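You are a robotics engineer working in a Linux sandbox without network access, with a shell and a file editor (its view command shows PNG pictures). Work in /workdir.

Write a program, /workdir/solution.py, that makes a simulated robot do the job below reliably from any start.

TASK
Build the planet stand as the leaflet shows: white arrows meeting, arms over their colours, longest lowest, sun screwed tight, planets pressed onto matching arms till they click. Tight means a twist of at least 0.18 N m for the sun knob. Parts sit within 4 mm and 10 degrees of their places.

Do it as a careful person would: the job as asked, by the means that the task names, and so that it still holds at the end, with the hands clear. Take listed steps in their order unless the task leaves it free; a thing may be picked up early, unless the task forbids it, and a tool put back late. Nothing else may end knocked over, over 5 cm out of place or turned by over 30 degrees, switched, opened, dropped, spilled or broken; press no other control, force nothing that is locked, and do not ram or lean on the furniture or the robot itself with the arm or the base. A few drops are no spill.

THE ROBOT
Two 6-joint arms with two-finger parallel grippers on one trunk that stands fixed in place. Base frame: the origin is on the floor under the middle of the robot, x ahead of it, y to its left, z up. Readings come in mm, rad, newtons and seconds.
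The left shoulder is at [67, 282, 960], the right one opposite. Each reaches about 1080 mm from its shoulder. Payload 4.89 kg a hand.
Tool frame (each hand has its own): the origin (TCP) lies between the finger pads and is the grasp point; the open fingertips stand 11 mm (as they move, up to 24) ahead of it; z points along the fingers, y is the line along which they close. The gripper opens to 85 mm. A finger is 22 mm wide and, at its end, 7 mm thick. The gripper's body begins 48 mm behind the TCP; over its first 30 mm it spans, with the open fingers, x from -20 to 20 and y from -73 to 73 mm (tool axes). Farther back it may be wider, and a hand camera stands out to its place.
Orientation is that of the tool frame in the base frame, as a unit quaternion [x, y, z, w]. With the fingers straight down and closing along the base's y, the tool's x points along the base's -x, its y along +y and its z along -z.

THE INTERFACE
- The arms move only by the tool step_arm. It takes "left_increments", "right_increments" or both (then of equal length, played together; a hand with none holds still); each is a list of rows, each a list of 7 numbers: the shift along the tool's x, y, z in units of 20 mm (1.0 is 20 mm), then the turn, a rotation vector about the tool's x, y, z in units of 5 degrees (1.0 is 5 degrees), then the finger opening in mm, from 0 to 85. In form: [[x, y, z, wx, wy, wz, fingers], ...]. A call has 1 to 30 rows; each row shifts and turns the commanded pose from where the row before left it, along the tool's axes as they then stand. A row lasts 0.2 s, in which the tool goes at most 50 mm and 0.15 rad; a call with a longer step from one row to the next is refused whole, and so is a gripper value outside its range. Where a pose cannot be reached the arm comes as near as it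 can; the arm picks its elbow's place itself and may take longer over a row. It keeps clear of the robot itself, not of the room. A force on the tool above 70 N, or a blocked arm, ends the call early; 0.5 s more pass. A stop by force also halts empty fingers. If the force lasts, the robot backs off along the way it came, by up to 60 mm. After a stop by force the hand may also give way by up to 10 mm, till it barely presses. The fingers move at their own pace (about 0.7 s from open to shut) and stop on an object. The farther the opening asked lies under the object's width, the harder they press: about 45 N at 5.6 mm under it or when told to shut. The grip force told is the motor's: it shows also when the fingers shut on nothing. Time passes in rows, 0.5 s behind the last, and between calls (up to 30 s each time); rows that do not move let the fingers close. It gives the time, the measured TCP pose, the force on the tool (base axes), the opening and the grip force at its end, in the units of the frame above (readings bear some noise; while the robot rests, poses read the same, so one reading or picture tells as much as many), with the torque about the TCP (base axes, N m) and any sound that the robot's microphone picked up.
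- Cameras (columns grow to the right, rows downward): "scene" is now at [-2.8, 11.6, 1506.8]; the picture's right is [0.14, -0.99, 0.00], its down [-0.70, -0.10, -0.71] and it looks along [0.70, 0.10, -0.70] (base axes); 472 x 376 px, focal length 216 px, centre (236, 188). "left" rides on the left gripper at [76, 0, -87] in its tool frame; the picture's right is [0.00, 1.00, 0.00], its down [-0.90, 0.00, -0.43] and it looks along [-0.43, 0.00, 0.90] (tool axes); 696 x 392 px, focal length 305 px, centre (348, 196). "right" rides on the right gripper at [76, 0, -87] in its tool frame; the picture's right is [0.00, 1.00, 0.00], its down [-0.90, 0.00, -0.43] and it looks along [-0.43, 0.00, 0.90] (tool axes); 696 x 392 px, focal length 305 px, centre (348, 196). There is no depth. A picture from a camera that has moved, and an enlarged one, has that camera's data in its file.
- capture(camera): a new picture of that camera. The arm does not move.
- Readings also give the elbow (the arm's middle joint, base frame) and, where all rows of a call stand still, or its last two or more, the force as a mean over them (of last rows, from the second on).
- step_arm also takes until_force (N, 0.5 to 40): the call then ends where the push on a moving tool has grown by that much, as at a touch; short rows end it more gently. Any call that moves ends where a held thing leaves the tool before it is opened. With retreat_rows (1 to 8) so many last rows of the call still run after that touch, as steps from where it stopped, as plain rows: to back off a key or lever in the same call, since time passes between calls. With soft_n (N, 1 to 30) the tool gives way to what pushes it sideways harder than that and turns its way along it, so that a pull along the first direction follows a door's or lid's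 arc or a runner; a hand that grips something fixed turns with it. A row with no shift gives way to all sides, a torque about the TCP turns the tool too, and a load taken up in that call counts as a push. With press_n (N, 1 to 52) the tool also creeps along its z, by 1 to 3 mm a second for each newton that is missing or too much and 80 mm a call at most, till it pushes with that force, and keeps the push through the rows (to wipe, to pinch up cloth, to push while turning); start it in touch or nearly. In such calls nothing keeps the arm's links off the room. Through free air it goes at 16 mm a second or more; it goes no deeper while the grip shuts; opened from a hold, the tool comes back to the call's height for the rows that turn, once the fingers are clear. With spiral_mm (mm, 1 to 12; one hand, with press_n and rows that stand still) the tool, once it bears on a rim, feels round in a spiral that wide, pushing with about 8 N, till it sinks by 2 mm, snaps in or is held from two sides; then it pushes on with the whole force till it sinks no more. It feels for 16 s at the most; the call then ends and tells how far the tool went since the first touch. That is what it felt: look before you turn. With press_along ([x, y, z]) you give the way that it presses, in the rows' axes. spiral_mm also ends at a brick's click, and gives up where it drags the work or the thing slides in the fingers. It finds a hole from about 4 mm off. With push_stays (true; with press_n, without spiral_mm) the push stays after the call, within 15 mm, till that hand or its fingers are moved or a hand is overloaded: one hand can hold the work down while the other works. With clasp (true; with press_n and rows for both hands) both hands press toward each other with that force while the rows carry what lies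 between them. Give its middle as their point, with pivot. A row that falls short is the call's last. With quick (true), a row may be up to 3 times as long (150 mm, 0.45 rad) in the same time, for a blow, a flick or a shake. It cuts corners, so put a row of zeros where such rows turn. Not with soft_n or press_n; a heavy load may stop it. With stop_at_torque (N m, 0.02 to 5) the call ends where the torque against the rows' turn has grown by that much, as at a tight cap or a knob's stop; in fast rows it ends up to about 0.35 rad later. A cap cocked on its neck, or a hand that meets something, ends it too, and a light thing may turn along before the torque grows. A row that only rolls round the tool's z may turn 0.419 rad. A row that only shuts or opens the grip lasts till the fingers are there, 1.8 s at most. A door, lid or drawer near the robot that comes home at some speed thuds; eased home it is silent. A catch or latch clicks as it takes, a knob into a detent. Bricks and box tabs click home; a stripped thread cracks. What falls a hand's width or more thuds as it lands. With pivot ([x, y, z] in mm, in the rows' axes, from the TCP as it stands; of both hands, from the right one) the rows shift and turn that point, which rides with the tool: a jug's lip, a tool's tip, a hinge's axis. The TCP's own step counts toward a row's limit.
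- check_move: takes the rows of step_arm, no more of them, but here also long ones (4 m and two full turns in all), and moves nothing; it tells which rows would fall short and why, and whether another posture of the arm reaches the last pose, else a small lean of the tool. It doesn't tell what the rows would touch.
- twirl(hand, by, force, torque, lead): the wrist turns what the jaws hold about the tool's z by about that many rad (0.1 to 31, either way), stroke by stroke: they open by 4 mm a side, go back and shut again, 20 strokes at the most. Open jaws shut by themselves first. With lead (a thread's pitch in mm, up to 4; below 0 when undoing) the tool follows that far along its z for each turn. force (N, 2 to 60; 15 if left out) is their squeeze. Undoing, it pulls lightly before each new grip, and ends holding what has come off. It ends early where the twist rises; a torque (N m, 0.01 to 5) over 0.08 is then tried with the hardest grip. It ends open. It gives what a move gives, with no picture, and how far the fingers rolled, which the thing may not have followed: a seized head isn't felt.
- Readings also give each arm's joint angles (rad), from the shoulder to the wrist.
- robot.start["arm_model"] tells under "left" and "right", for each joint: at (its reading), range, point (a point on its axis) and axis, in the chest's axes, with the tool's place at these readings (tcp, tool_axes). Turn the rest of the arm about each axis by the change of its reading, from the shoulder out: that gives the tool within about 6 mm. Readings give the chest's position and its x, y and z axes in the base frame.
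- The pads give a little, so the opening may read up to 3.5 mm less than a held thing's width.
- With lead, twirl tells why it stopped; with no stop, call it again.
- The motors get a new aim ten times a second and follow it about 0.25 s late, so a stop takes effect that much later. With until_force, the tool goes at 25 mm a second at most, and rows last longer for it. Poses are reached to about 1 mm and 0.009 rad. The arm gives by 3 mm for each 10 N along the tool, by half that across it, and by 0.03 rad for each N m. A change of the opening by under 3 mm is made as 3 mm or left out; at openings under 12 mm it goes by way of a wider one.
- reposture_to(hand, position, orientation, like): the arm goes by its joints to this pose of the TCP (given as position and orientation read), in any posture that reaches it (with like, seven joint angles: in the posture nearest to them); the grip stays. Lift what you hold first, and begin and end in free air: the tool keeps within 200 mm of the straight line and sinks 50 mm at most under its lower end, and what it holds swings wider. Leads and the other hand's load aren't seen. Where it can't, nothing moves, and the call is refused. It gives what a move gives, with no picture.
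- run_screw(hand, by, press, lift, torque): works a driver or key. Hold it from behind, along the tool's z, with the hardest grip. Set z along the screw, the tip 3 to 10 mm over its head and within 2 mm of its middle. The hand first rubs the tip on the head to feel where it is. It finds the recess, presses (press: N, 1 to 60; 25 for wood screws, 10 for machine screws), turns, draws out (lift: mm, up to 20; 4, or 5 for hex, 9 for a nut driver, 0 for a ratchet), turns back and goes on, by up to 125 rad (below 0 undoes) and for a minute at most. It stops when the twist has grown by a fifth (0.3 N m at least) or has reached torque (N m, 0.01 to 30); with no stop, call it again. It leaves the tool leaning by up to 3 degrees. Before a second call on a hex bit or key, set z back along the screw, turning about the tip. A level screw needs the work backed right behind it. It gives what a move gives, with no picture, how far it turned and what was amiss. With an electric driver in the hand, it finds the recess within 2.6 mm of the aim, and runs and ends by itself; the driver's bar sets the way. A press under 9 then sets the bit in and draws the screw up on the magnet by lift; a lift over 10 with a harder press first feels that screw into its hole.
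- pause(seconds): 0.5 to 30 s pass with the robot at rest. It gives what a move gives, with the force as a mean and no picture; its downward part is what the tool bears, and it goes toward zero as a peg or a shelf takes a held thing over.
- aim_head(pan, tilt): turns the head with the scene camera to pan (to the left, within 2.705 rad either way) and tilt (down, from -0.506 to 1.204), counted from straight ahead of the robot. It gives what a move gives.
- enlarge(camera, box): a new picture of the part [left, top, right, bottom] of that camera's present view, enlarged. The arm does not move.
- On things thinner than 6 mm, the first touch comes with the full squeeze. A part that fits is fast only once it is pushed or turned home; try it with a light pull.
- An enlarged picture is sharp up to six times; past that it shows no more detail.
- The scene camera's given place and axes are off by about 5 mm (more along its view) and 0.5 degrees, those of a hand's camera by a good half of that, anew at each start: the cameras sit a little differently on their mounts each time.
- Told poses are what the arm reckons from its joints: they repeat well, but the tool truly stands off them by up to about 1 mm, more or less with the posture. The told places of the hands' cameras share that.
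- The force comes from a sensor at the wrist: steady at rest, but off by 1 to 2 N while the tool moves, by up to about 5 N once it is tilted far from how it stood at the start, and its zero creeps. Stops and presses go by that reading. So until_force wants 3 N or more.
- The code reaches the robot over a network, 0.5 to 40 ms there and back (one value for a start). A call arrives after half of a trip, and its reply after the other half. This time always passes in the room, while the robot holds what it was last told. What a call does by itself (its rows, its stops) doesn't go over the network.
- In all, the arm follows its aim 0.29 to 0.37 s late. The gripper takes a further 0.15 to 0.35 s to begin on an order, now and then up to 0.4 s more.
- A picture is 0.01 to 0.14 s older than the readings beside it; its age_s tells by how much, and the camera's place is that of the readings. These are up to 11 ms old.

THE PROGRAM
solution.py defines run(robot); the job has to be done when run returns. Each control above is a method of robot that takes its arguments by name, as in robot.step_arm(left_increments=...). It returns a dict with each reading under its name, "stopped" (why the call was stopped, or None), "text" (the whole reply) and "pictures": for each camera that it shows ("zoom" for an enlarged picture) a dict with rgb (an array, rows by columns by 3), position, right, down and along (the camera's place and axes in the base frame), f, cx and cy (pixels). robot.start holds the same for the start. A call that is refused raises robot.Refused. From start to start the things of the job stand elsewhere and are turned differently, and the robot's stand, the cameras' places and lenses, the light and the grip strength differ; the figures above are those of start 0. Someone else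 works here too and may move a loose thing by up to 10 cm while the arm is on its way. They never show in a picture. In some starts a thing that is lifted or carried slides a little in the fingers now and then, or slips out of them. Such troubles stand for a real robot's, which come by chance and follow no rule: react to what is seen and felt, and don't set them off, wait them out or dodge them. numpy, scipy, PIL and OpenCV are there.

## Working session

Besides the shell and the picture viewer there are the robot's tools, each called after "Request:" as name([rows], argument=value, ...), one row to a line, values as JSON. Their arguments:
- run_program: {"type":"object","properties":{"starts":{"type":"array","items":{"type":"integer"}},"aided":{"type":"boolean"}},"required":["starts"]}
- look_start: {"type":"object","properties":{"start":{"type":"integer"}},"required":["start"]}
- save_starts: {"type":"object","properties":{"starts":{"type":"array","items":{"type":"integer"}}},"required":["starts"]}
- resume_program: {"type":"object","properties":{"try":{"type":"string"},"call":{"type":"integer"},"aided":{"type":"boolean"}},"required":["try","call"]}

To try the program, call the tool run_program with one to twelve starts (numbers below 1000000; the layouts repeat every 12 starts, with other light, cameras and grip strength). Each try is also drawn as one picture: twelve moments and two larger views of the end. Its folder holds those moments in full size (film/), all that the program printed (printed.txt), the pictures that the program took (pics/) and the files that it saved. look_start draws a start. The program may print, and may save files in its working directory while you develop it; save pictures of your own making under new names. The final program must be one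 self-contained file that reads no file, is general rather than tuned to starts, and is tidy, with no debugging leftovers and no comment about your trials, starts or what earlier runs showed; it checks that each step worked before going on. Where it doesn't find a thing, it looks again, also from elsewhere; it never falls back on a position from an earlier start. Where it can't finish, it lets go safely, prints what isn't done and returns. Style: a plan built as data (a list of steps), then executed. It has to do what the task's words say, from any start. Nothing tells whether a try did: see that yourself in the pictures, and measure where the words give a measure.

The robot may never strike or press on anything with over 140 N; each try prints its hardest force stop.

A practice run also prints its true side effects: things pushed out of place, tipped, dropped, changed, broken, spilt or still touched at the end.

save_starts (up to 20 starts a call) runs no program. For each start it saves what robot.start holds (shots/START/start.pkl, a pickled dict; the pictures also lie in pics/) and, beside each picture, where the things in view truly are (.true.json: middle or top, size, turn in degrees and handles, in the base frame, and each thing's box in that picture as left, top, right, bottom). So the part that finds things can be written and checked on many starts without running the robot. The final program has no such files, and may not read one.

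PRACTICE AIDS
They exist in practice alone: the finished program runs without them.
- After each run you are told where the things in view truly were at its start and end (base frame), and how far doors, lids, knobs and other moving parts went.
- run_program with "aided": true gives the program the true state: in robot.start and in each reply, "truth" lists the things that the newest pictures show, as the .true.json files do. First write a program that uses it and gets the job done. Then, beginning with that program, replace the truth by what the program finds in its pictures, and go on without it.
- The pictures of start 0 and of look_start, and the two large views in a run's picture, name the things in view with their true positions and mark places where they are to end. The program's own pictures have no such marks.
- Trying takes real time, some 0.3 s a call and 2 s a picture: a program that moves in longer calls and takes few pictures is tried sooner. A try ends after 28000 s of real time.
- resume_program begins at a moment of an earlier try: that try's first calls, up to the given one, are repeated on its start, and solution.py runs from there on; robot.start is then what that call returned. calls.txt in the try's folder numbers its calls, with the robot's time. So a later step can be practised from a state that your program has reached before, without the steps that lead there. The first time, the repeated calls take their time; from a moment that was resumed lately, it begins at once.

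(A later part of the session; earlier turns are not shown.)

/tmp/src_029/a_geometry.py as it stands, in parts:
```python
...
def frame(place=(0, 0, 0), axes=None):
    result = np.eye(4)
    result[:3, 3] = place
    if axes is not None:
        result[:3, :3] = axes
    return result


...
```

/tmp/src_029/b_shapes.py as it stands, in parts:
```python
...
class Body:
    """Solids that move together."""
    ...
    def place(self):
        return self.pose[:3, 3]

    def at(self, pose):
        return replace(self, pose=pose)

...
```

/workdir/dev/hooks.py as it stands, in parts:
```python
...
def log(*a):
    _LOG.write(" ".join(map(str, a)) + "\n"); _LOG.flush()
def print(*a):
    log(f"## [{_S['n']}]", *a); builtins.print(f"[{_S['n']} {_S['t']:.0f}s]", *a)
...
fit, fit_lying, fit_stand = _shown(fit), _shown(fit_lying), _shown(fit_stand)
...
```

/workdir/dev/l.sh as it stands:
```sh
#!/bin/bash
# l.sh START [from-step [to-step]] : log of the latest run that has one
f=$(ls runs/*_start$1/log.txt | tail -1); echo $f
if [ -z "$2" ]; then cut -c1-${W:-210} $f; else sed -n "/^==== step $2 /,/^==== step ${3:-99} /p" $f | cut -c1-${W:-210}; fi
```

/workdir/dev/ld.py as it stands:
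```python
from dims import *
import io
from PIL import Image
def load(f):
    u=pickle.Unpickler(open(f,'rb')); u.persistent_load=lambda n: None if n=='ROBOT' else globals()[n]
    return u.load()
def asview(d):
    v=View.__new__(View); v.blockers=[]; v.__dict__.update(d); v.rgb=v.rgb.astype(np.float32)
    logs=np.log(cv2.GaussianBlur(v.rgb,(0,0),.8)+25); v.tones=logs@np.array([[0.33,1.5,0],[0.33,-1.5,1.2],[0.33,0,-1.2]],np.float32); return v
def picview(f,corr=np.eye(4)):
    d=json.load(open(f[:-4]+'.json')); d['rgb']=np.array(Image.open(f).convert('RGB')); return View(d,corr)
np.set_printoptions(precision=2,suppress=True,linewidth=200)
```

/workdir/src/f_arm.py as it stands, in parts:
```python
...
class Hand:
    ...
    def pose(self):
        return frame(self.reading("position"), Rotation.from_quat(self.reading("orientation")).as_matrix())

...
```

```bash
cd /workdir && cat dev/show.py; grep -h "line_up post" runs/030_start58/log.txt | cut -c1-170; echo; for r in runs/029_start* runs/030_start*; do echo -n "$r: "; grep "line_up post" $r/log.txt | sed 's/.*q=\([0-9.]*\).*/\1/' | tr '\n' ' '; echo; done
```

```text
import sys,glob; sys.path.insert(0,'/workdir/dev')
from ld import *
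run=sys.argv[1]
fs=[glob.glob(f'/workdir/runs/{run}_start{a.split(":")[0]}/fits/{int(a.split(":")[1]):03d}_*.jpg')[0] for a in sys.argv[2:]]
mont(fs,'/tmp/m.png',3 if len(fs)>4 else 2,0.62 if len(fs)>4 else 0.8)
   fit23 line_up post q=0.60 at [910.56 -16.67 772.06] d [-0.18 -2.42  0.09] rot [ 0.  0. -0.] tilt 0.0 yaw 90.2
   fit39 line_up post q=0.60 at [910.42 -14.4  772.05] d [-0.32 -0.15  0.08] rot [-0. -0. -0.] tilt 0.0 yaw 90.2
   fit48 line_up post q=0.95 at [910.5  -14.86 771.95] d [-0.24 -0.61 -0.01] rot [ 0. -0. -0.] tilt 0.0 yaw 90.2
   fit54 line_up post q=0.62 at [910.62 -14.57 772.  ] d [-0.12 -0.32  0.03] rot [ 0. -0. -0.] tilt 0.0 yaw 90.2
   fit61 line_up post q=0.66 at [910.57 -14.36 771.95] d [-0.17 -0.11 -0.02] rot [ 0. -0. -0.] tilt 0.0 yaw 90.2
   fit81 line_up post q=0.77 at [910.39 -14.22 772.56] d [-0.  -0.   0.6] rot [-0. -0. -0.] tilt 0.0 yaw 90.4
   fit129 line_up post q=0.76 at [910.71 -14.36 771.94] d [ 0.18  0.23 -0.02] rot [-0. -0. -0.] tilt 0.0 yaw 90.4
   fit152 line_up post q=0.85 at [911.64 -14.1  770.92] d [ 0.19  0.88 -1.05] rot [-0. -0. -0.] tilt 0.0 yaw 90.0
   fit180 line_up post q=0.78 at [910.99 -13.6  771.57] d [ 0.65  0.68 -0.39] rot [-0.  0.  0.] tilt 0.0 yaw 90.4
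   fit190 line_up post q=0.52 at [910.18 -15.63 773.85] d [-0.15 -1.35  1.88] rot [0. 0. 0.] tilt 0.0 yaw 90.4
   fit198 line_up post q=0.87 at [910.71 -14.68 771.29] d [ 0.37 -0.4  -0.68] rot [-0.  0. -0.] tilt 0.0 yaw 90.4
   fit205 line_up post q=0.43 at [909.09 -15.4  771.59] d [-1.25 -1.12 -0.38] rot [ 0. -0. -0.] tilt 0.0 yaw 90.4
   fit213 line_up post q=0.39 at [910.45 -16.14 772.01] d [-0.33 -1.99  0.04] rot [ 0. -0. -0.] tilt 0.0 yaw 90.3
   fit221 line_up post q=0.35 at [910.78 -16.37 772.15] d [-0.22 -2.25  0.18] rot [ 0. -0. -0.] tilt 0.0 yaw 90.2
   fit229 line_up post q=0.40 at [910.35 -16.22 771.84] d [-0.61 -2.13 -0.13] rot [ 0. -0. -0.] tilt 0.0 yaw 90.2
   fit237 line_up post q=0.39 at [909.34 -16.02 771.5 ] d [-1.68 -1.92 -0.47] rot [ 0. -0.  0.] tilt 0.0 yaw 90.2

runs/029_start36: 0.88 0.90 0.70 0.62 0.73 0.74 0.81 0.86 0.80 0.75 0.75 0.63 
runs/029_start37: 0.71 0.71 0.85 0.92 0.73 0.76 0.80 0.87 0.67 0.85 0.77 0.62 
runs/029_start38: 0.65 0.83 0.79 0.89 0.81 0.87 0.88 0.87 0.82 0.75 0.84 0.59 
runs/029_start39: 0.63 0.58 0.79 0.72 0.56 0.82 0.67 0.82 0.73 0.67 0.82 0.60 
runs/029_start40: 0.68 0.80 0.79 0.74 0.67 0.78 0.59 0.80 0.73 0.87 0.82 0.72 
runs/029_start41: 0.71 0.62 0.69 0.90 0.69 0.80 0.62 0.72 0.52 0.62 0.65 0.46 
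runs/029_start42: 0.71 0.85 0.81 0.83 0.75 0.87 0.68 0.59 0.72 0.77 0.67 0.68 
runs/029_start43: 0.66 0.72 0.63 0.73 0.79 0.70 0.52 0.48 0.51 0.69 0.74 0.55 
runs/029_start44: 0.71 0.77 0.84 0.62 0.73 0.78 0.85 0.83 0.85 0.63 0.60 0.58 
runs/029_start45: 0.74 0.76 0.65 0.81 0.76 0.84 0.69 0.89 0.67 0.18 0.76 0.86 0.60 
runs/029_start46: 0.85 0.78 0.86 0.72 0.71 0.84 0.72 0.63 0.62 0.72 0.91 0.56 
runs/029_start47: 0.83 0.64 0.75 0.89 0.77 0.67 0.84 0.59 0.86 0.80 0.71 0.57 
runs/030_start48: 0.86 0.74 0.78 0.83 0.69 0.78 0.72 0.88 0.81 
runs/030_start49: 0.69 0.76 0.75 0.82 0.71 0.82 0.86 0.89 0.77 0.51 0.86 0.61 
runs/030_start50: 0.79 0.66 0.89 0.89 0.85 0.86 0.72 0.89 0.82 0.65 0.65 
runs/030_start51: 0.88 0.87 0.60 0.62 0.68 0.85 0.74 0.70 0.78 
runs/030_start52: 0.91 
runs/030_start53: 0.75 0.67 0.79 0.78 0.36 0.64 0.77 0.66 0.87 0.51 0.76 0.60 0.57 
runs/030_start54: 0.57 0.55 0.59 0.87 0.66 0.76 0.69 0.69 0.62 0.64 0.59 0.57 
runs/030_start55: 0.63 0.63 0.76 0.83 0.90 0.78 0.75 0.84 0.79 0.84 0.84 
runs/030_start56: 0.92 0.73 0.81 0.66 0.78 0.79 0.81 0.86 0.77 0.88 0.63 0.62 
runs/030_start57: 0.79 0.87 0.81 0.73 0.74 0.86 0.85 0.83 0.84 0.90 0.93 0.53 
runs/030_start58: 0.60 0.60 0.95 0.62 0.66 0.77 0.76 0.85 0.78 0.52 0.87 0.43 0.39 0.35 0.40 0.39 
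runs/030_start59: 0.90 0.91 0.78 0.81 0.80 0.90 0.70 0.77 0.80 0.87 0.63 0.59 
```

```bash
cd /workdir && python3 dev/show.py 030 58:205 58:213 58:221 58:190 58:23 59:$(grep "line_up post" runs/030_start59/log.txt | tail -1 | sed 's/ *fit\([0-9]*\).*/\1/'); grep -E "base|fit_stand|measure_base" runs/030_start58/log.txt | grep fit | cut -c1-170 | head -20
```

```text
   fit11 spot_base marble q=0.89 at [916.29 -21.28 777.06] d [-1.71  0.72  3.06] rot [-0. -0.  0.] tilt 0.0 yaw 0.0
   fit13 spot_base marble q=0.82 at [911.52 -14.12 769.82] d [ 3.23  3.16 -7.24] rot [-0.  0. -0.] tilt 0.0 yaw -0.0
   fit14 measure_base base q=0.77 at [910.74 -14.25 771.97] d [-0.78 -0.13  2.15] rot [-0.    0.    1.24] tilt 0.0 yaw 90.2
   fit15 get_ready base q=0.85 at [915.64 -21.07 777.57] d [ 4.9  -6.82  5.6 ] rot [-0. -0. -0.] tilt 0.0 yaw 90.2
   fit67 spot_base marble q=0.92 at [910.62 -13.94 770.21] d [ 0.54  0.98 -1.76] rot [-0. -0. -0.] tilt 0.0 yaw -0.0
   fit68 measure_base base q=0.88 at [910.39 -14.22 771.82] d [-0.22 -0.28  1.61] rot [-0.    0.    0.36] tilt 0.0 yaw 90.4
   fit90 spot_base marble q=0.88 at [911.52 -15.25 770.91] d [ 0.46  0.97 -1.06] rot [-0. -0. -0.] tilt 0.0 yaw -0.0
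   fit91 measure_base base q=0.85 at [911.21 -15.18 771.61] d [-0.31  0.07  0.7 ] rot [ 0.   -0.   -0.93] tilt 0.0 yaw 90.1
   fit109 spot_base marble q=0.90 at [910.68 -14.28 769.87] d [ 1.47  0.9  -2.09] rot [-0. -0. -0.] tilt 0.0 yaw -0.0
   fit110 measure_base base q=0.88 at [910.54 -14.59 771.68] d [-0.14 -0.3   1.8 ] rot [-0.    0.    0.37] tilt 0.0 yaw 90.4
   fit135 spot_base marble q=0.87 at [911.77 -14.99 770.75] d [ 0.57  1.6  -1.22] rot [-0. -0.  0.] tilt 0.0 yaw 0.0
   fit136 measure_base base q=0.87 at [911.45 -14.98 771.35] d [-0.33  0.01  0.6 ] rot [-0.   -0.    0.03] tilt 0.0 yaw 90.0
   fit165 spot_base marble q=0.89 at [910.5  -13.92 769.85] d [-0.28  0.39 -2.11] rot [-0. -0. -0.] tilt 0.0 yaw -0.0
   fit166 measure_base base q=0.85 at [910.33 -14.28 771.49] d [-0.16 -0.36  1.63] rot [-0.    0.    1.36] tilt 0.0 yaw 90.4
   fit207 spot_base marble q=0.79 at [911.19 -14.03 770.64] d [ 6.86 -5.75 -1.33] rot [-0. -0. -0.] tilt 0.0 yaw -0.0
   fit208 measure_base base q=0.73 at [910.79 -14.15 772.04] d [-0.4  -0.12  1.4 ] rot [-0.   -0.    1.26] tilt 0.0 yaw 90.3
   fit215 spot_base marble q=0.80 at [911.57 -13.74 770.4 ] d [ 2.79 -9.59 -1.57] rot [-0. -0. -0.] tilt 0.0 yaw -0.0
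   fit216 measure_base base q=0.69 at [911.   -14.13 772.13] d [-0.57 -0.39  1.73] rot [-0.    0.    0.23] tilt 0.0 yaw 90.2
   fit223 spot_base marble q=0.79 at [911.52 -13.58 769.93] d [ 2.52 -9.46 -2.04] rot [-0. -0. -0.] tilt 0.0 yaw -0.0
   fit224 measure_base base q=0.68 at [910.96 -14.09 771.92] d [-0.56 -0.51  1.99] rot [0.  0.  0.2] tilt 0.0 yaw 90.2
```

View /tmp/m.png

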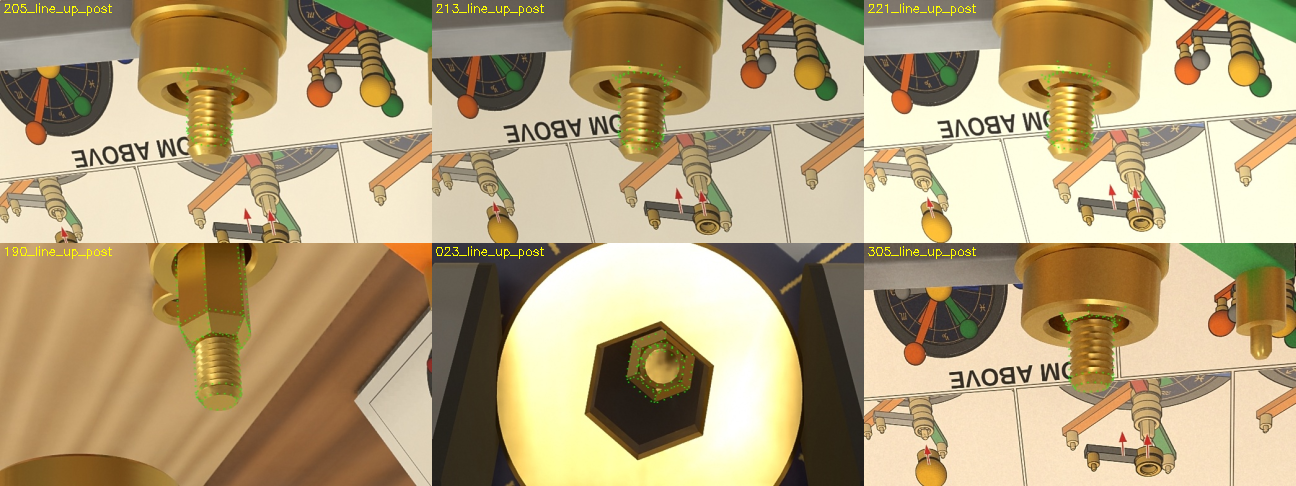

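```bash
cd /workdir && grep -E "calibrate" runs/030_start58/log.txt | cut -c1-170; for r in runs/029_start* runs/030_start*; do echo -n "$r: "; grep "calibrate" $r/log.txt | sed 's/.*q=\([0-9.]*\).*/\1/' | tr '\n' ' '; echo; done; dev/l.sh 58 11 12 | sed -n 1,45p | cut -c1-190
```

```text
runs/029_start36: 
runs/029_start37: 
runs/029_start38: 
runs/029_start39: 
runs/029_start40: 
runs/029_start41: 
runs/029_start42: 
runs/029_start43: 
runs/029_start44: 
runs/029_start45: 
runs/029_start46: 
runs/029_start47: 
runs/030_start48: 
runs/030_start49: 
runs/030_start50: 
runs/030_start51: 
runs/030_start52: 
runs/030_start53: 
runs/030_start54: 
runs/030_start55: 
runs/030_start56: 
runs/030_start57: 
runs/030_start58: 
runs/030_start59: 
runs/030_start58/log.txt
==== step 11 sun call 497 time 757.9
498 763s r travel<park<travel n=22  399.1 -408.0 1087.8 F -0.1 0.6 -0.2 T -0.1 0.01 0.0 w 34.8 0.0  
499 768s l travel<go_and_look<locate n=18  748.2 85.3 861.3 F -0.6 0.2 0.7 T -0.04 -0.1 -0.02 w 38.0 0.1  
500 769s l rest<grip<go_and_look<locate n=1  748.1 85.2 861.2 F -0.6 0.3 0.6 T -0.07 -0.09 -0.01 w 85.2 0.1  
   fit201 look_round tray q=0.75 at [871.25 -14.66 747.97] d [1.94 0.01 0.  ] rot [ 0.   -0.   -0.07] tilt 0.0 yaw 90.1
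   fit202 locate sun q=0.84 at [761.61  77.33 765.86] d [ 3.86  4.15 -2.11] rot [-71.71  35.5    4.58] tilt 80.0 yaw -18.1
   grasp sun 1.02 left (60, 180) 3.1s
503 778s l travel<close_in<take_hold n=16  763.6 81.3 816.9 F -0.4 1.3 0.6 T -0.18 -0.06 0.02 w 50.4 0.0  
   fit203 close_in sun q=0.93 at [760.34  78.77 767.48] d [-1.27  1.45  1.62] rot [ 2.56 -1.32  1.15] tilt 77.1 yaw -15.4
505 780s l settle<close_in n=2  761.3 82.1 791.7 F -0.3 0.6 0.7 T -0.1 -0.07 -0.01 w 50.4 0.2  
506 781s l close_in<take_hold n=4 {'until_force': 5} 761.8 81.9 777.4 F -0.1 0.7 0.8 T -0.11 -0.02 -0.02 w 50.4 0.1  
507 783s l rest<grip<take_hold<pick_up n=1  761.8 82.4 777.4 F -0.6 0.2 0.7 T -0.03 -0.08 0.0 w 39.6 36.1  
508 785s l shift<pick_up n=5  761.7 82.5 817.6 F -0.8 0.8 -0.9 T -0.14 -0.11 -0.01 w 39.6 35.1  
   fit204 check_hold sun q=0.92 at [760.19  78.05 807.91] d [-0.04 -0.83  0.22] rot [-0.48  0.19  0.04] tilt 77.6 yaw -15.6
510 793s l travel<line_up n=30  852.5 35.5 924.0 F 0.9 0.3 0.0 T -0.03 0.24 -0.14 w 39.6 35.5  
511 794s l travel<line_up n=3  886.9 17.1 963.9 F 0.8 1.0 0.4 T -0.06 0.27 -0.22 w 39.6 35.9  
513 795s l travel<line_up n=2  902.1 -11.4 949.8 F 1.0 0.5 0.2 T -0.03 0.26 -0.16 w 39.6 35.7  
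   fit205 line_up post q=0.43 at [909.09 -15.4  771.59] d [-1.25 -1.12 -0.38] rot [ 0. -0. -0.] tilt 0.0 yaw 90.4
## [514] sun: the post is not where it should be
515 797s l rest<get_clear<recover n=3  902.1 -11.5 949.6 F 1.3 0.5 0.2 T -0.03 0.29 -0.16 w 39.6 35.6  
516 799s l shift<get_clear n=2 {'until_force': 12} 902.4 -11.8 978.2 F 1.3 0.8 0.0 T -0.05 0.25 -0.2 w 39.6 35.6  
   fit206 check_hold sun q=0.95 at [910.95 -14.09 972.35] d [ 0.32 -0.31  0.4 ] rot [-0.13 -0.59 -0.  ] tilt 0.6 yaw -74.7
518 815s l travel<set_down<get_clear n=27  817.8 170.1 807.9 F -0.3 0.2 0.0 T -0.01 0.0 -0.04 w 39.6 36.1  
519 817s l set_down<get_clear n=8 {'until_force': 4} 818.6 169.0 777.6 F 0.1 0.0 2.0 T -0.02 0.0 -0.05 w 39.6 36.0 stopped in row 8 (left hand): FORCE 
520 819s l rest<grip<let_go<set_down n=1  818.5 169.0 777.5 F -0.2 -0.1 1.3 T 0.04 -0.01 -0.04 w 50.1 0.1  
521 820s l shift<let_go n=3  818.0 169.4 817.6 F 0.1 0.5 0.5 T -0.08 0.03 -0.07 w 50.1 0.0  
522 825s l travel<park<travel n=20  400.8 410.4 1087.5 F -0.9 -0.4 0.6 T 0.04 -0.12 -0.03 w 50.1 0.1  
523 830s r travel<go_and_look<measure_base n=20  847.1 -38.0 966.5 F 0.3 0.2 -0.2 T -0.04 0.03 -0.01 w 34.8 0.1  
524 832s r rest<grip<go_and_look<measure_base n=1  847.1 -38.1 966.3 F 0.1 -0.2 0.1 T 0.01 0.0 0.01 w 84.8 0.0  
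   fit207 spot_base marble q=0.79 at [911.19 -14.03 770.64] d [ 6.86 -5.75 -1.33] rot [-0. -0. -0.] tilt 0.0 yaw -0.0
   fit208 measure_base base q=0.73 at [910.79 -14.15 772.04] d [-0.4  -0.12  1.4 ] rot [-0.   -0.    1.26] tilt 0.0 yaw 90.3
528 838s r travel<park<travel n=20  401.0 -412.1 1086.2 F -0.1 0.7 0.2 T -0.11 0.0 0.0 w 84.8 0.0  
529 839s r settle<travel n=1  399.9 -410.3 1087.3 F 0.2 -0.2 -0.3 T 0.01 0.03 -0.01 w 84.8 0.0  
530 843s l travel<go_and_look<locate n=18  811.3 171.1 860.0 F -0.7 -0.5 0.3 T 0.04 -0.13 -0.01 w 50.1 0.1  
531 845s l rest<grip<go_and_look<locate n=1  811.4 171.4 859.9 F -0.5 0.0 0.4 T -0.02 -0.08 -0.03 w 84.8 0.0  
   fit209 look_round tray q=0.89 at [871.17 -14.66 747.97] d [-0.08 -0.    0.  ] rot [ 0.   -0.   -0.08] tilt 0.0 yaw 90.0
   fit210 locate sun q=0.96 at [821.25 163.91 767.33] d [-1.66  4.38 -0.64] rot [-75.33 -14.39  13.18] tilt 76.5 yaw 17.9
   grasp sun 0.89 left (60, 180) 2.1s
534 853s l travel<close_in<take_hold n=20  820.0 167.1 819.0 F -0.7 -0.4 0.8 T 0.06 -0.06 0.0 w 50.1 0.1  
   fit211 close_in sun q=0.96 at [819.92 164.9  767.91] d [-1.34  0.98  0.58] rot [-0.25  0.08 -0.64] tilt 76.7 yaw 17.3
536 854s l settle<close_in n=2  818.6 167.3 792.2 F -0.5 0.2 0.9 T -0.02 -0.04 -0.03 w 50.1 0.1  
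537 856s l close_in<take_hold n=4 {'until_force': 5} 817.9 167.8 778.3 F 0.0 -0.1 1.2 T 0.03 0.02 -0.04 w 50.1 0.1  
538 858s l rest<grip<take_hold<pick_up n=1  817.8 167.7 778.4 F 0.3 -0.4 1.2 T 0.07 0.06 -0.04 w 39.6 35.9  
539 859s l shift<pick_up n=5  818.0 167.7 818.9 F -0.1 0.3 -0.5 T -0.05 0.0 -0.06 w 39.6 35.3  
```

```bash
cd /workdir && for r in runs/029_start* runs/030_start*; do echo -n "$r: "; grep "finger marks" $r/log.txt | sed 's/.*q=\([0-9.]*\).*/\1/' | tr '\n' ' '; echo; done; grep "finger marks" runs/030_start58/log.txt | cut -c1-150; python3 dev/show.py 030 58:1 58:3 58:6 58:8
```

```text
runs/029_start36: 1.00 0.68 1.00 0.55 1.00 1.00 1.00 1.00 0.66 0.62 
runs/029_start37: 1.00 0.83 1.00 0.78 0.75 1.00 1.00 1.00 0.69 0.59 
runs/029_start38: 1.00 1.00 1.00 0.69 0.64 1.00 0.99 1.00 0.81 0.73 
runs/029_start39: 1.00 1.00 1.00 0.77 0.62 1.00 1.00 0.73 1.00 0.56 
runs/029_start40: 1.00 0.99 1.00 0.98 0.61 1.00 1.00 0.67 1.00 0.63 
runs/029_start41: 0.90 0.91 0.91 0.77 0.63 1.00 1.00 0.56 1.00 0.56 
runs/029_start42: 0.99 0.84 0.99 0.47 0.61 1.00 1.00 0.61 1.00 0.49 
runs/029_start43: 1.00 1.00 1.00 0.68 0.69 0.98 0.99 0.98 0.72 0.66 
runs/029_start44: 1.00 1.00 0.71 1.00 0.61 0.99 0.99 0.73 0.99 0.55 
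runs/029_start45: 0.97 0.97 0.79 0.72 0.55 0.99 0.99 0.99 0.72 0.65 
runs/029_start46: 1.00 1.00 1.00 0.62 0.76 1.00 1.00 1.00 0.74 0.77 
runs/029_start47: 1.00 1.00 1.00 0.64 0.70 1.00 1.00 1.00 0.66 0.64 
runs/030_start48: 0.72 0.92 0.53 0.96 0.40 0.99 1.00 0.98 0.76 0.69 
runs/030_start49: 0.99 0.75 0.99 0.61 0.64 0.97 0.97 0.75 0.68 0.67 
runs/030_start50: 1.00 0.68 1.00 0.56 1.00 0.98 0.99 0.97 0.74 0.72 
runs/030_start51: 0.99 0.99 0.76 0.99 0.62 1.00 1.00 0.71 1.00 0.58 
runs/030_start52: 1.00 1.00 0.71 1.00 0.62 1.00 0.72 1.00 0.65 1.00 
runs/030_start53: 0.99 1.00 0.77 0.70 0.70 0.98 1.00 0.72 1.00 0.60 
runs/030_start54: 1.00 1.00 1.00 0.69 0.66 1.00 1.00 0.75 1.00 0.59 
runs/030_start55: 1.00 1.00 1.00 0.61 0.77 1.00 1.00 0.73 1.00 0.62 
runs/030_start56: 1.00 1.00 1.00 0.75 0.65 1.00 1.00 1.00 0.70 0.77 
runs/030_start57: 1.00 1.00 1.00 0.62 0.81 1.00 1.00 0.68 1.00 0.58 
runs/030_start58: 1.00 1.00 0.85 0.68 0.66 1.00 1.00 1.00 0.67 0.72 
runs/030_start59: 1.00 0.83 1.00 0.78 0.76 0.99 0.81 1.00 0.75 0.98 
   fit1 <genexpr> finger marks q=1.00 at [ 400.09  410.14 1092.12] d [0.63 0.64 2.  ] rot [ 0.12  0.01 -0.05] tilt 179.8 yaw 179.9
   fit2 <genexpr> finger marks q=1.00 at [ 400.09  410.14 1092.13] d [ 0.65  0.63 -3.  ] rot [ 0.12  0.01 -0.05] tilt 179.8 yaw 179.9
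   fit3 <genexpr> finger marks q=0.85 at [ 400.1   410.09 1087.26] d [0.63 0.6  2.14] rot [ 0.03 -0.    0.02] tilt 179.8 yaw 180.0
   fit4 <genexpr> finger marks q=0.68 at [ 400.06  410.09 1100.66] d [0.64 0.57 0.54] rot [0.04 0.01 0.01] tilt 179.8 yaw 180.0
   fit5 <genexpr> finger marks q=0.66 at [ 400.11  410.1  1081.76] d [0.63 0.62 1.63] rot [ 0.02 -0.    0.01] tilt 179.8 yaw 179.9
   fit6 <genexpr> finger marks q=1.00 at [ 399.06 -406.37 1088.64] d [-1.07  2.43 -0.57] rot [0.07 0.02 0.02] tilt 179.9 yaw 180.0
   fit7 <genexpr> finger marks q=1.00 at [ 399.06 -406.37 1088.65] d [-1.06  2.42 -5.57] rot [0.07 0.02 0.02] tilt 179.9 yaw 180.0
   fit8 <genexpr> finger marks q=1.00 at [ 399.06 -406.37 1088.63] d [-1.08  2.44  4.42] rot [0.07 0.02 0.02] tilt 179.9 yaw 180.0
   fit9 <genexpr> finger marks q=0.67 at [ 399.06 -406.39 1097.78] d [-1.06  2.39 -1.43] rot [0.04 0.01 0.03] tilt 179.9 yaw 180.0
   fit10 <genexpr> finger marks q=0.72 at [ 399.07 -406.37 1079.42] d [-1.07  2.44  0.21] rot [0.03 0.   0.03] tilt 179.9 yaw 180.0
```

View /tmp/m.png

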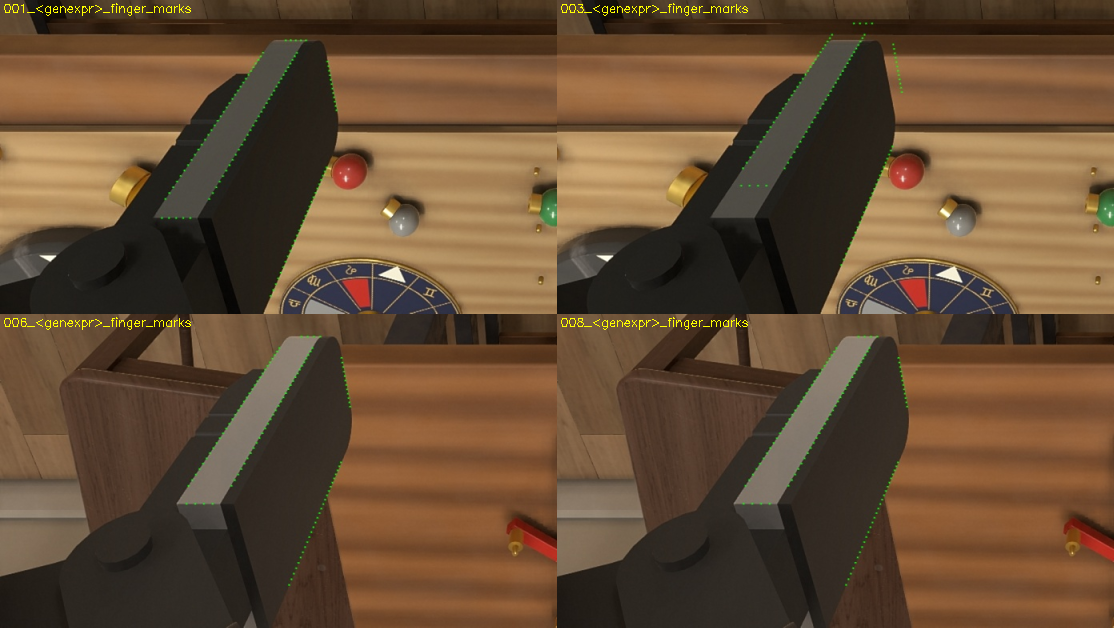

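```bash
cd /workdir && cat > /tmp/p1.py <<'EOF'
import sys,glob,re; sys.path.insert(0,'/workdir/dev')
from ld import *
rows=[]
for R in sorted(glob.glob('/workdir/runs/030_start*')+glob.glob('/workdir/runs/029_start4[135]')):
    L=[l for l in open(R+'/log.txt') if 'line_up post' in l]
    for l in L:
        n=int(re.search(r'fit(\d+)',l)[1]); q=float(re.search(r'q=([\d.]+)',l)[1])
        if q>0.6: continue
        _,body,views,a,res=load(R+f'/fits/{n:03d}.pkl'); views=[asview(v) for v in views]
        out=[]
        for sp in ((1.2,1.2,0.5),(1.5,1.5,1.2),(2.5,2.5,2.5)):
            s,qq=fit(body,views,(*sp,0,0,0),a[1]); out.append(f'{qq:.2f} {s.place-body.place}')
        print(R[-11:],n,len(views),len(a[1]),*out)
EOF
python3 /tmp/p1.py
```

```text
029_start41 101 2 8 0.52 [-0.21  1.58 -0.16] 0.63 [ 2.16  2.06 -2.65] 0.65 [ 2.33  2.1  -2.82]
029_start41 135 2 11 0.46 [0.48 0.07 0.05] 0.45 [ 0.93 -0.17 -0.11] 0.57 [ 2.44 -0.69 -0.63]
029_start43 114 2 6 0.52 [ 0.99  0.31 -0.31] 0.69 [ 2.92  1.61 -1.95] 0.70 [ 3.07  1.75 -2.12]
029_start43 122 2 7 0.48 [-0.26  0.01 -0.02] 0.55 [-0.17  0.13 -0.2 ] 0.58 [-0.15  0.15 -0.24]
029_start43 128 2 8 0.51 [-0.17 -0.22 -0.41] 0.49 [ 2.39  1.73 -2.88] 0.49 [ 2.52  1.85 -3.02]
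029_start43 152 2 11 0.55 [ 0.9  -0.41 -0.02] 0.55 [ 1.07 -0.44 -0.09] 0.56 [ 1.39 -0.49 -0.23]
029_start45 163 2 9 0.18 [0.6  0.83 0.11] 0.17 [0.6  0.56 0.57] 0.17 [ 0.4  -1.15 -1.2 ]
029_start45 187 2 11 0.60 [ 1.16 -0.85  0.54] 0.62 [ 1.12 -0.82  0.55] 0.61 [ 1.27 -0.88  0.52]
030_start49 196 2 9 0.51 [-1.16 -0.25  0.38] 0.59 [-1.27  1.62  1.69] 0.60 [-1.26  1.77  1.84]
030_start51 69 2 2 0.60 [ 0.11 -1.76 -0.11] 0.59 [ 0.1  -1.76 -0.48] 0.60 [ 0.09 -1.77 -0.96]
030_start53 145 2 4 0.36 [-2.08 -1.3  -0.3 ] 0.58 [-0.06 -0.45 -2.29] 0.59 [ 0.07 -0.4  -2.34]
030_start53 245 2 8 0.51 [-1.09 -0.72 -0.37] 0.60 [-1.   -0.71 -1.43] 0.59 [-0.99 -0.72 -1.63]
030_start53 277 2 10 0.60 [-0.91 -0.65  0.03] 0.61 [-0.91 -0.65  0.12] 0.63 [-0.93 -0.66  0.74]
030_start53 283 2 11 0.57 [ 0.66 -0.72  0.32] 0.55 [ 0.64 -0.71  0.34] 0.55 [ 0.72 -0.74  0.31]
030_start54 23 2 0 0.57 [-0.42 -0.67  0.03] 0.55 [-0.4  -0.66  0.1 ] 0.57 [-0.41 -0.68  0.8 ]
030_start54 35 2 1 0.55 [ 0.66 -0.21  0.05] 0.67 [ 1.05 -0.2   0.2 ] 0.67 [ 1.05 -0.2   0.23]
030_start54 41 2 2 0.59 [ 0.04 -0.77  1.36] 0.64 [-0.25 -0.96  1.69] 0.63 [-0.32 -1.02  1.77]
030_start54 107 2 10 0.59 [ 0.24  0.26 -0.04] 0.58 [ 0.24  0.25 -0.12] 0.58 [ 0.56 -0.13  1.94]
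030_start54 125 2 11 0.57 [0.6  0.05 0.29] 0.59 [0.01 0.16 0.45] 0.57 [-0.37  0.11  0.49]
030_start57 171 2 11 0.53 [ 1.71 -1.73  1.5 ] 0.51 [ 1.31 -1.54  1.6 ] 0.58 [ 2.85 -2.29  1.33]
030_start58 23 2 0 0.60 [-0.18 -2.42  0.09] 0.54 [-0.14 -2.62  0.35] 0.63 [-0.08 -2.84  1.07]
030_start58 39 2 1 0.60 [-0.32 -0.15  0.08] 0.60 [-0.32 -0.16  0.16] 0.61 [-0.33 -0.16  0.18]
030_start58 190 2 9 0.52 [-0.15 -1.35  1.88] 0.67 [-0.31 -0.46  2.53] 0.67 [-0.32 -0.4   2.57]
030_start58 205 2 11 0.43 [-1.25 -1.12 -0.38] 0.48 [ 1.7  -2.47  1.42] 0.52 [ 2.32 -2.67  1.24]
030_start58 213 2 11 0.39 [-0.33 -1.99  0.04] 0.60 [ 1.24 -2.62  2.  ] 0.62 [ 1.46 -2.69  1.94]
030_start58 221 2 11 0.35 [-0.22 -2.25  0.18] 0.45 [ 1.22 -2.6   1.33] 0.50 [ 1.84 -2.77  1.2 ]
030_start58 229 2 11 0.40 [-0.61 -2.13 -0.13] 0.53 [-0.24 -2.21  2.22] 0.53 [-0.31 -2.17  2.24]
030_start58 237 2 11 0.39 [-1.68 -1.92 -0.47] 0.46 [ 1.3  -2.68  1.65] 0.54 [ 2.89 -3.36  1.38]
030_start59 305 2 11 0.59 [-0.82 -0.2   0.41] 0.67 [-1.52 -0.1   0.7 ] 0.69 [-1.75 -0.07  0.78]
```

```bash
cd /workdir && cat > /tmp/p1.py <<'EOF'
import sys,glob,re; sys.path.insert(0,'/workdir/dev')
from ld import *
rows=[]
for R in sorted(glob.glob('/workdir/runs/030_start*')+glob.glob('/workdir/runs/029_start*')):
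    L=[l for l in open(R+'/log.txt') if 'line_up post' in l]
    for l in L:
        n=int(re.search(r'fit(\d+)',l)[1]); q=float(re.search(r'q=([\d.]+)',l)[1])
        _,body,views,a,res=load(R+f'/fits/{n:03d}.pkl')
        if len(a[1])<11: continue
        views=[asview(v) for v in views]
        out=[]
        top=a[1][-1]; top=top.at(frame((*body.place[:2],body.place[2]+108),top.pose[:3,:3]))
        sp=replace(top.solids[0],outline=[(r,z+108) for r,z in top.solids[0].outline],hole=replace(top.solids[0].hole,outline=[(r,z+108) for r,z in top.solids[0].hole.outline]))
        both=Body('both',body.solids+[sp],body.pose)
        for b,o in ((body,a[1]),(both,a[1][:-1])):
          for sp in ((1.2,1.2,0.5),(2,2,2)):
            s,qq=fit(b,views,(*sp,0,0,0),o); out.append(f'{qq:.2f} {(s.place-b.place).round(1)}')
        print(R[-11:],n,*out)
EOF
python3 /tmp/p1.py
```

```text
029_start36 101 0.63 [1.2 0.1 0.6] 0.64 [1.1 0.1 0.6] 0.52 [ 2.  -0.1  0.7] 0.52 [ 2.1 -0.1  0.7]
029_start37 142 0.62 [ 1.3 -0.5  0.9] 0.64 [ 1.3 -0.5  0.9] 0.51 [ 1.6 -1.2  0.9] 0.50 [ 1.6 -1.2  0.9]
029_start38 144 0.59 [2.8 0.3 0.9] 0.65 [-0.   1.7  2.1] 0.50 [2.9 0.3 1.3] 0.49 [0.7 1.3 2.2]
029_start39 160 0.60 [-0.5 -0.2  0.4] 0.64 [-1.1 -0.   0.6] 0.49 [ 0.1 -0.6  0.5] 0.48 [-0.3 -0.5  0.6]
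029_start40 157 0.72 [2.  0.3 0.7] 0.72 [2.1 0.3 0.7] 0.67 [1.5 0.2 0.8] 0.67 [1.5 0.2 0.8]
029_start41 135 0.46 [0.5 0.1 0.1] 0.54 [ 2.2 -0.6 -0.6] 0.37 [ 1.  -0.1  0.3] 0.37 [ 3.4 -1.1 -0.6]
029_start42 121 0.68 [2.1 0.2 1.1] 0.68 [2.  0.2 1.1] 0.46 [ 0.9 -0.5  1.4] 0.46 [ 0.4 -0.3  1.6]
029_start43 152 0.55 [ 0.9 -0.4 -0. ] 0.56 [ 1.  -0.4 -0.1] 0.52 [ 1.5 -0.7 -0. ] 0.51 [ 1.6 -0.8 -0. ]
029_start44 131 0.58 [1.5 0.1 0.6] 0.60 [1.8 0.1 0.5] 0.50 [ 1.1 -0.2  0.6] 0.48 [ 1.5 -0.2  0.5]
029_start45 187 0.60 [ 1.2 -0.8  0.5] 0.61 [ 1.2 -0.9  0.5] 0.53 [ 0.3 -0.5  1.1] 0.52 [ 0.1 -0.5  1.1]
029_start46 100 0.56 [1.7 0.1 1.1] 0.62 [-0.2  1.   1.8] 0.78 [-0.7  0.7  1.7] 0.79 [-0.8  0.7  1.8]
029_start47 135 0.57 [ 0.8 -0.5  0.8] 0.58 [ 0.7 -0.5  0.9] 0.73 [ 1.1 -0.5  0.8] 0.76 [ 1.  -0.5  0.9]
030_start49 261 0.61 [ 1.4 -0.4  0.4] 0.62 [ 1.3 -0.5  0.4] 0.42 [ 1.5 -0.7  0.4] 0.43 [-0.2 -0.3  1.1]
030_start53 283 0.57 [ 0.7 -0.7  0.3] 0.55 [ 0.7 -0.7  0.3] 0.39 [ 0.6 -0.9  0.4] 0.38 [ 0.2 -0.7  0.6]
030_start54 125 0.57 [0.6 0.  0.3] 0.58 [0.  0.2 0.5] 0.59 [ 0.5 -0.3  0.4] 0.59 [ 0.4 -0.3  0.4]
030_start56 158 0.62 [2.5 0.1 0.4] 0.65 [2.8 0.1 0.4] 0.49 [0.8 0.1 0.4] 0.50 [ 2.3 -0.2  0.4]
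030_start57 171 0.53 [ 1.7 -1.7  1.5] 0.53 [ 2.3 -2.   1.4] 0.44 [ 2.2 -2.1  1.4] 0.41 [-1.3 -2.   3.2]
030_start58 205 0.43 [-1.2 -1.1 -0.4] 0.53 [ 2.  -2.6  1.3] 0.25 [-0.3 -1.7 -0.2] 0.41 [ 1.8 -2.7  1.6]
030_start58 213 0.39 [-0.3 -2.   0. ] 0.60 [ 2.3 -3.2  1.7] 0.32 [ 0.4 -2.4  0.7] 0.49 [ 2.7 -3.3  1.6]
030_start58 221 0.35 [-0.2 -2.2  0.2] 0.48 [ 1.6 -2.8  1.2] 0.37 [ 0.3 -2.4  1. ] 0.41 [ 0.3 -2.6  2. ]
030_start58 229 0.40 [-0.6 -2.1 -0.1] 0.54 [-0.3 -2.2  2.2] 0.33 [-0.  -2.5  0.7] 0.47 [ 0.4 -2.7  2.2]
030_start58 237 0.39 [-1.7 -1.9 -0.5] 0.56 [ 2.7 -3.2  1.4] 0.31 [ 0.6 -2.6  0.5] 0.45 [ 1.9 -3.   1.8]
030_start59 305 0.59 [-0.8 -0.2  0.4] 0.71 [-1.7 -0.1  0.8] 0.48 [ 1.  -0.7  0.4] 0.48 [ 1.  -0.7  0.4]
```

```bash
cd /workdir && cat runs/029_start*/log.txt runs/030_start*/log.txt | grep "^##" | sed 's/^## \[[0-9]*\] //' | sed -E 's/(blue|red|green|orange|grey) //g' | sort | uniq -c | sort -rn; grep -c "spiral.*" runs/029_start*/log.txt | tr '\n' ' '; grep -h "spiral" runs/029_start*/log.txt runs/030_start*/log.txt | awk '{print $4}' | sort | uniq -c
```

```text
     32 arm: the arm is no longer in the fingers
     31 spacer: the spacer is no longer in the fingers
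     22 planet: the planet is no longer in the fingers
     14 The stand is built.
     10 arm: the arm has moved
      8 sun: the sun is no longer in the fingers
      6 sun: the sun is not between the fingers
      6 planet: no grasp takes the planet to its place
      6 arm: the arm cannot be grasped where it lies
      5 sun: the sun has moved
      5 sun: the sun cannot be grasped where it lies
      5 sun: the post is not where it should be
      5 planet: the planet is not to be found
      4 Not done: sun, planet, planet, planet, planet, planet
      3 Not done: planet
      2 spacer: the spacer has moved
      2 planet: the planet has moved
      2 planet: the planet cannot be grasped where it lies
      2 planet: the arm is not where it should be
      2 arm: the fingers met something at the arm
      2 Not done: arm, spacer, sun, planet, planet, planet, planet, planet
      1 spacer: the post is not where it should be
      1 planet: the planet has not clicked
      1 dial: the dial is no longer in the fingers
      1 arm: the post is not where it should be
      1 Not done: arm, spacer, arm, spacer, arm, spacer, arm, spacer, arm, spacer, sun, planet, planet, planet, planet, planet
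runs/029_start36/log.txt:1 runs/029_start37/log.txt:1 runs/029_start38/log.txt:1 runs/029_start39/log.txt:1 runs/029_start40/log.txt:3 runs/029_start41/log.txt:3 runs/029_start42/log.txt:3 runs/029_start43/log.txt:4 runs/029_start44/log.txt:1 runs/029_start45/log.txt:1 runs/029_start46/log.txt:2 runs/029_start47/log.txt:1      14 rest<press<lower_knob<catch_thread
     17 rest<press<lower_knob<press_on
```

```bash
cd /workdir && for s in 48 50 51 52 55; do echo "--- $s"; grep -E "^##|TEST DROP|locate |close_in |grasp " runs/030_start$s/log.txt | grep -v " n=" | tail -14 | cut -c1-150; done
```

```text
--- 48
## [612] grey arm: the grey arm cannot be grasped where it lies
   fit334 locate grey arm q=0.81 at [906.08 -19.78 753.83] d [-2.34 -0.02 -0.06] rot [-0.02 -0.01  3.82] tilt 0.0 yaw -65.2
   grasp grey arm inf None None 3.3s
   grasp grey arm inf None None 3.8s
   grasp grey arm inf None None 3.4s
   grasp grey arm inf None None 3.3s
## [623] grey arm: the grey arm cannot be grasped where it lies
   fit338 locate grey arm q=0.82 at [905.97 -19.85 753.83] d [-0.11 -2.57 -0.06] rot [-0.02 -0.    3.87] tilt 0.0 yaw -65.1
   grasp grey arm inf None None 3.1s
   grasp grey arm inf None None 3.9s
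   grasp grey arm inf None None 3.8s
   grasp grey arm inf None None 4.0s
## [637] grey arm: the grey arm cannot be grasped where it lies
## [641] Not done: grey arm, spacer, sun, orange planet, green planet, grey planet, red planet, blue planet
--- 50
## [526] sun: the sun cannot be grasped where it lies
   fit227 locate sun q=0.95 at [1030.27  117.86  760.53] d [1.15 6.1  2.38] rot [-76.72  -0.34   0.28] tilt 76.7 yaw 0.4
   grasp sun inf None None 0.2s
   grasp sun inf None None 0.1s
   grasp sun inf None None 0.1s
   grasp sun inf None None 0.1s
## [539] sun: the sun cannot be grasped where it lies
   fit231 locate sun q=0.95 at [1030.23  118.    760.38] d [0.38 4.72 2.23] rot [-76.61  -0.33   0.25] tilt 76.6 yaw 0.4
   grasp sun inf None None 0.2s
   grasp sun inf None None 0.1s
   grasp sun inf None None 0.1s
   grasp sun inf None None 0.1s
## [552] sun: the sun cannot be grasped where it lies
## [556] Not done: sun, orange planet, green planet, grey planet, red planet, blue planet
--- 51
   grasp grey arm 9.69 right (26, 0) 3.5s
   grasp grey arm 6.24 right (26, 0) 3.5s
   fit290 close_in grey arm q=0.47 at [926.7  -26.72 786.48] d [0.21 5.96 0.17] rot [-0.7  -0.02  1.71] tilt 8.5 yaw -76.7
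## [641] grey arm: the fingers met something at the grey arm
   fit294 locate grey arm q=0.33 at [925.   -28.78 777.72] d [-3.16 -1.1  -0.  ] rot [-0.    0.    4.09] tilt 0.0 yaw -94.9
   fit296 locate grey arm q=0.40 at [937.27 -28.12 756.69] d [-1.72  0.81  2.97] rot [-5.06 16.08  3.22] tilt 16.9 yaw -91.9
   fit298 locate grey arm q=0.45 at [927.98 -14.29 753.71] d [ -1.01  15.89 -24.01] rot [-0.   -0.    0.87] tilt 0.0 yaw -80.1
   fit300 locate grey arm q=0.33 at [941.5   -9.4  753.72] d [ 13.95  17.93 -24.  ] rot [-0.    0.    1.38] tilt 0.0 yaw -100.6
   fit302 locate grey arm q=0.49 at [927.89 -37.42 790.17] d [-0.91 -7.59 12.45] rot [11.44 -0.28  4.8 ] tilt 11.4 yaw -79.0
   grasp grey arm 10.83 right (26, 180) 3.5s
   grasp grey arm 8.69 right (26, 0) 3.3s
   fit303 close_in grey arm q=0.20 at [930.3  -37.32 789.69] d [ 2.41  0.1  -0.48] rot [-0.15  2.17  1.12] tilt 11.5 yaw -78.3
## [687] grey arm: the grey arm has moved
## [690] Not done: grey arm, spacer, sun, orange planet, green planet, grey planet, red planet, blue planet
--- 52
   fit113 locate blue arm q=0.50 at [761.29 -40.74 753.37] d [-0.65 -0.03  0.  ] rot [ 0.   -0.   -0.68] tilt 0.0 yaw 140.3
   grasp blue arm 7.59 left (42, 180) 2.4s
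   fit114 close_in blue arm q=0.35 at [764.61 -39.21 753.42] d [3.32 1.53 0.05] rot [-0.    0.   -0.31] tilt 0.0 yaw 140.0
## [182] blue arm: the blue arm has moved
   fit120 locate blue arm q=0.54 at [766.45 -39.13 744.38] d [ 5.16  1.61 -8.99] rot [ 0.   0.  -0.5] tilt 0.0 yaw 140.5
   grasp blue arm inf None None 3.9s
   grasp blue arm inf None None 7.1s
   grasp blue arm inf None None 7.2s
   grasp blue arm inf None None 7.5s
   fit123 locate spacer q=0.38 at [717.66 -35.76 759.03] d [-0.23  0.25  5.66] rot [32.27 -2.04 -0.61] tilt 32.3 yaw -1.1
   fit126 locate spacer q=0.38 at [718.47 -35.99 759.45] d [ 0.58 -1.4   6.08] rot [ 23.01 -13.71   3.13] tilt 26.8 yaw 0.3
   fit128 locate spacer q=0.31 at [719.85 -35.56 753.37] d [ 3.21  0.99 -0.  ] rot [-0. -0.  0.] tilt 0.0 yaw 0.0
## [202] blue arm: the blue arm cannot be grasped where it lies
## [207] Not done: blue arm, spacer, orange arm, spacer, red arm, spacer, green arm, spacer, grey arm, spacer, sun, orange planet, green planet, grey 
--- 55
## [485] sun: the sun has moved
   fit186 locate sun q=0.47 at [730.41 397.7  774.24] d [-3.07 -0.68  5.94] rot [ 0.85 -7.56 -0.02] tilt 7.6 yaw -0.1
   grasp sun 0.73 left (40, 180) 0.9s
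   fit187 close_in sun q=0.28 at [729.2  398.28 773.53] d [-1.21  0.58 -0.71] rot [-0.23  0.25 -0.03] tilt 7.3 yaw -0.1
## [497] sun: the sun has moved
   fit192 locate sun q=0.60 at [734.47 399.52 766.84] d [ 1.    1.26 -1.46] rot [  3.01 -58.84   2.02] tilt 58.9 yaw 0.5
   grasp sun 2.53 left (50, 180) 1.8s
   fit193 close_in sun q=0.38 at [731.42 403.93 767.09] d [-3.04  4.41  0.25] rot [-0.18 -0.12 -0.31] tilt 59.0 yaw 0.5
## [509] sun: the sun has moved
   fit198 locate sun q=0.63 at [732.24 404.14 766.44] d [ 1.94 -0.11 -1.86] rot [ 49.82 -31.15  -1.6 ] tilt 58.8 yaw -15.5
   grasp sun 0.59 left (50, 180) 1.4s
   fit199 close_in sun q=0.42 at [731.53 403.04 766.42] d [-0.71 -1.1  -0.02] rot [ 0.03 -0.05 -0.04] tilt 58.8 yaw -15.6
## [521] sun: the sun has moved
## [524] Not done: sun, orange planet, green planet, grey planet, red planet, blue planet
```

```bash
cd /workdir && python3 dev/show.py 030 48:338 51:302 52:120 55:198 55:199 50:231
```

```text
(no output)
```

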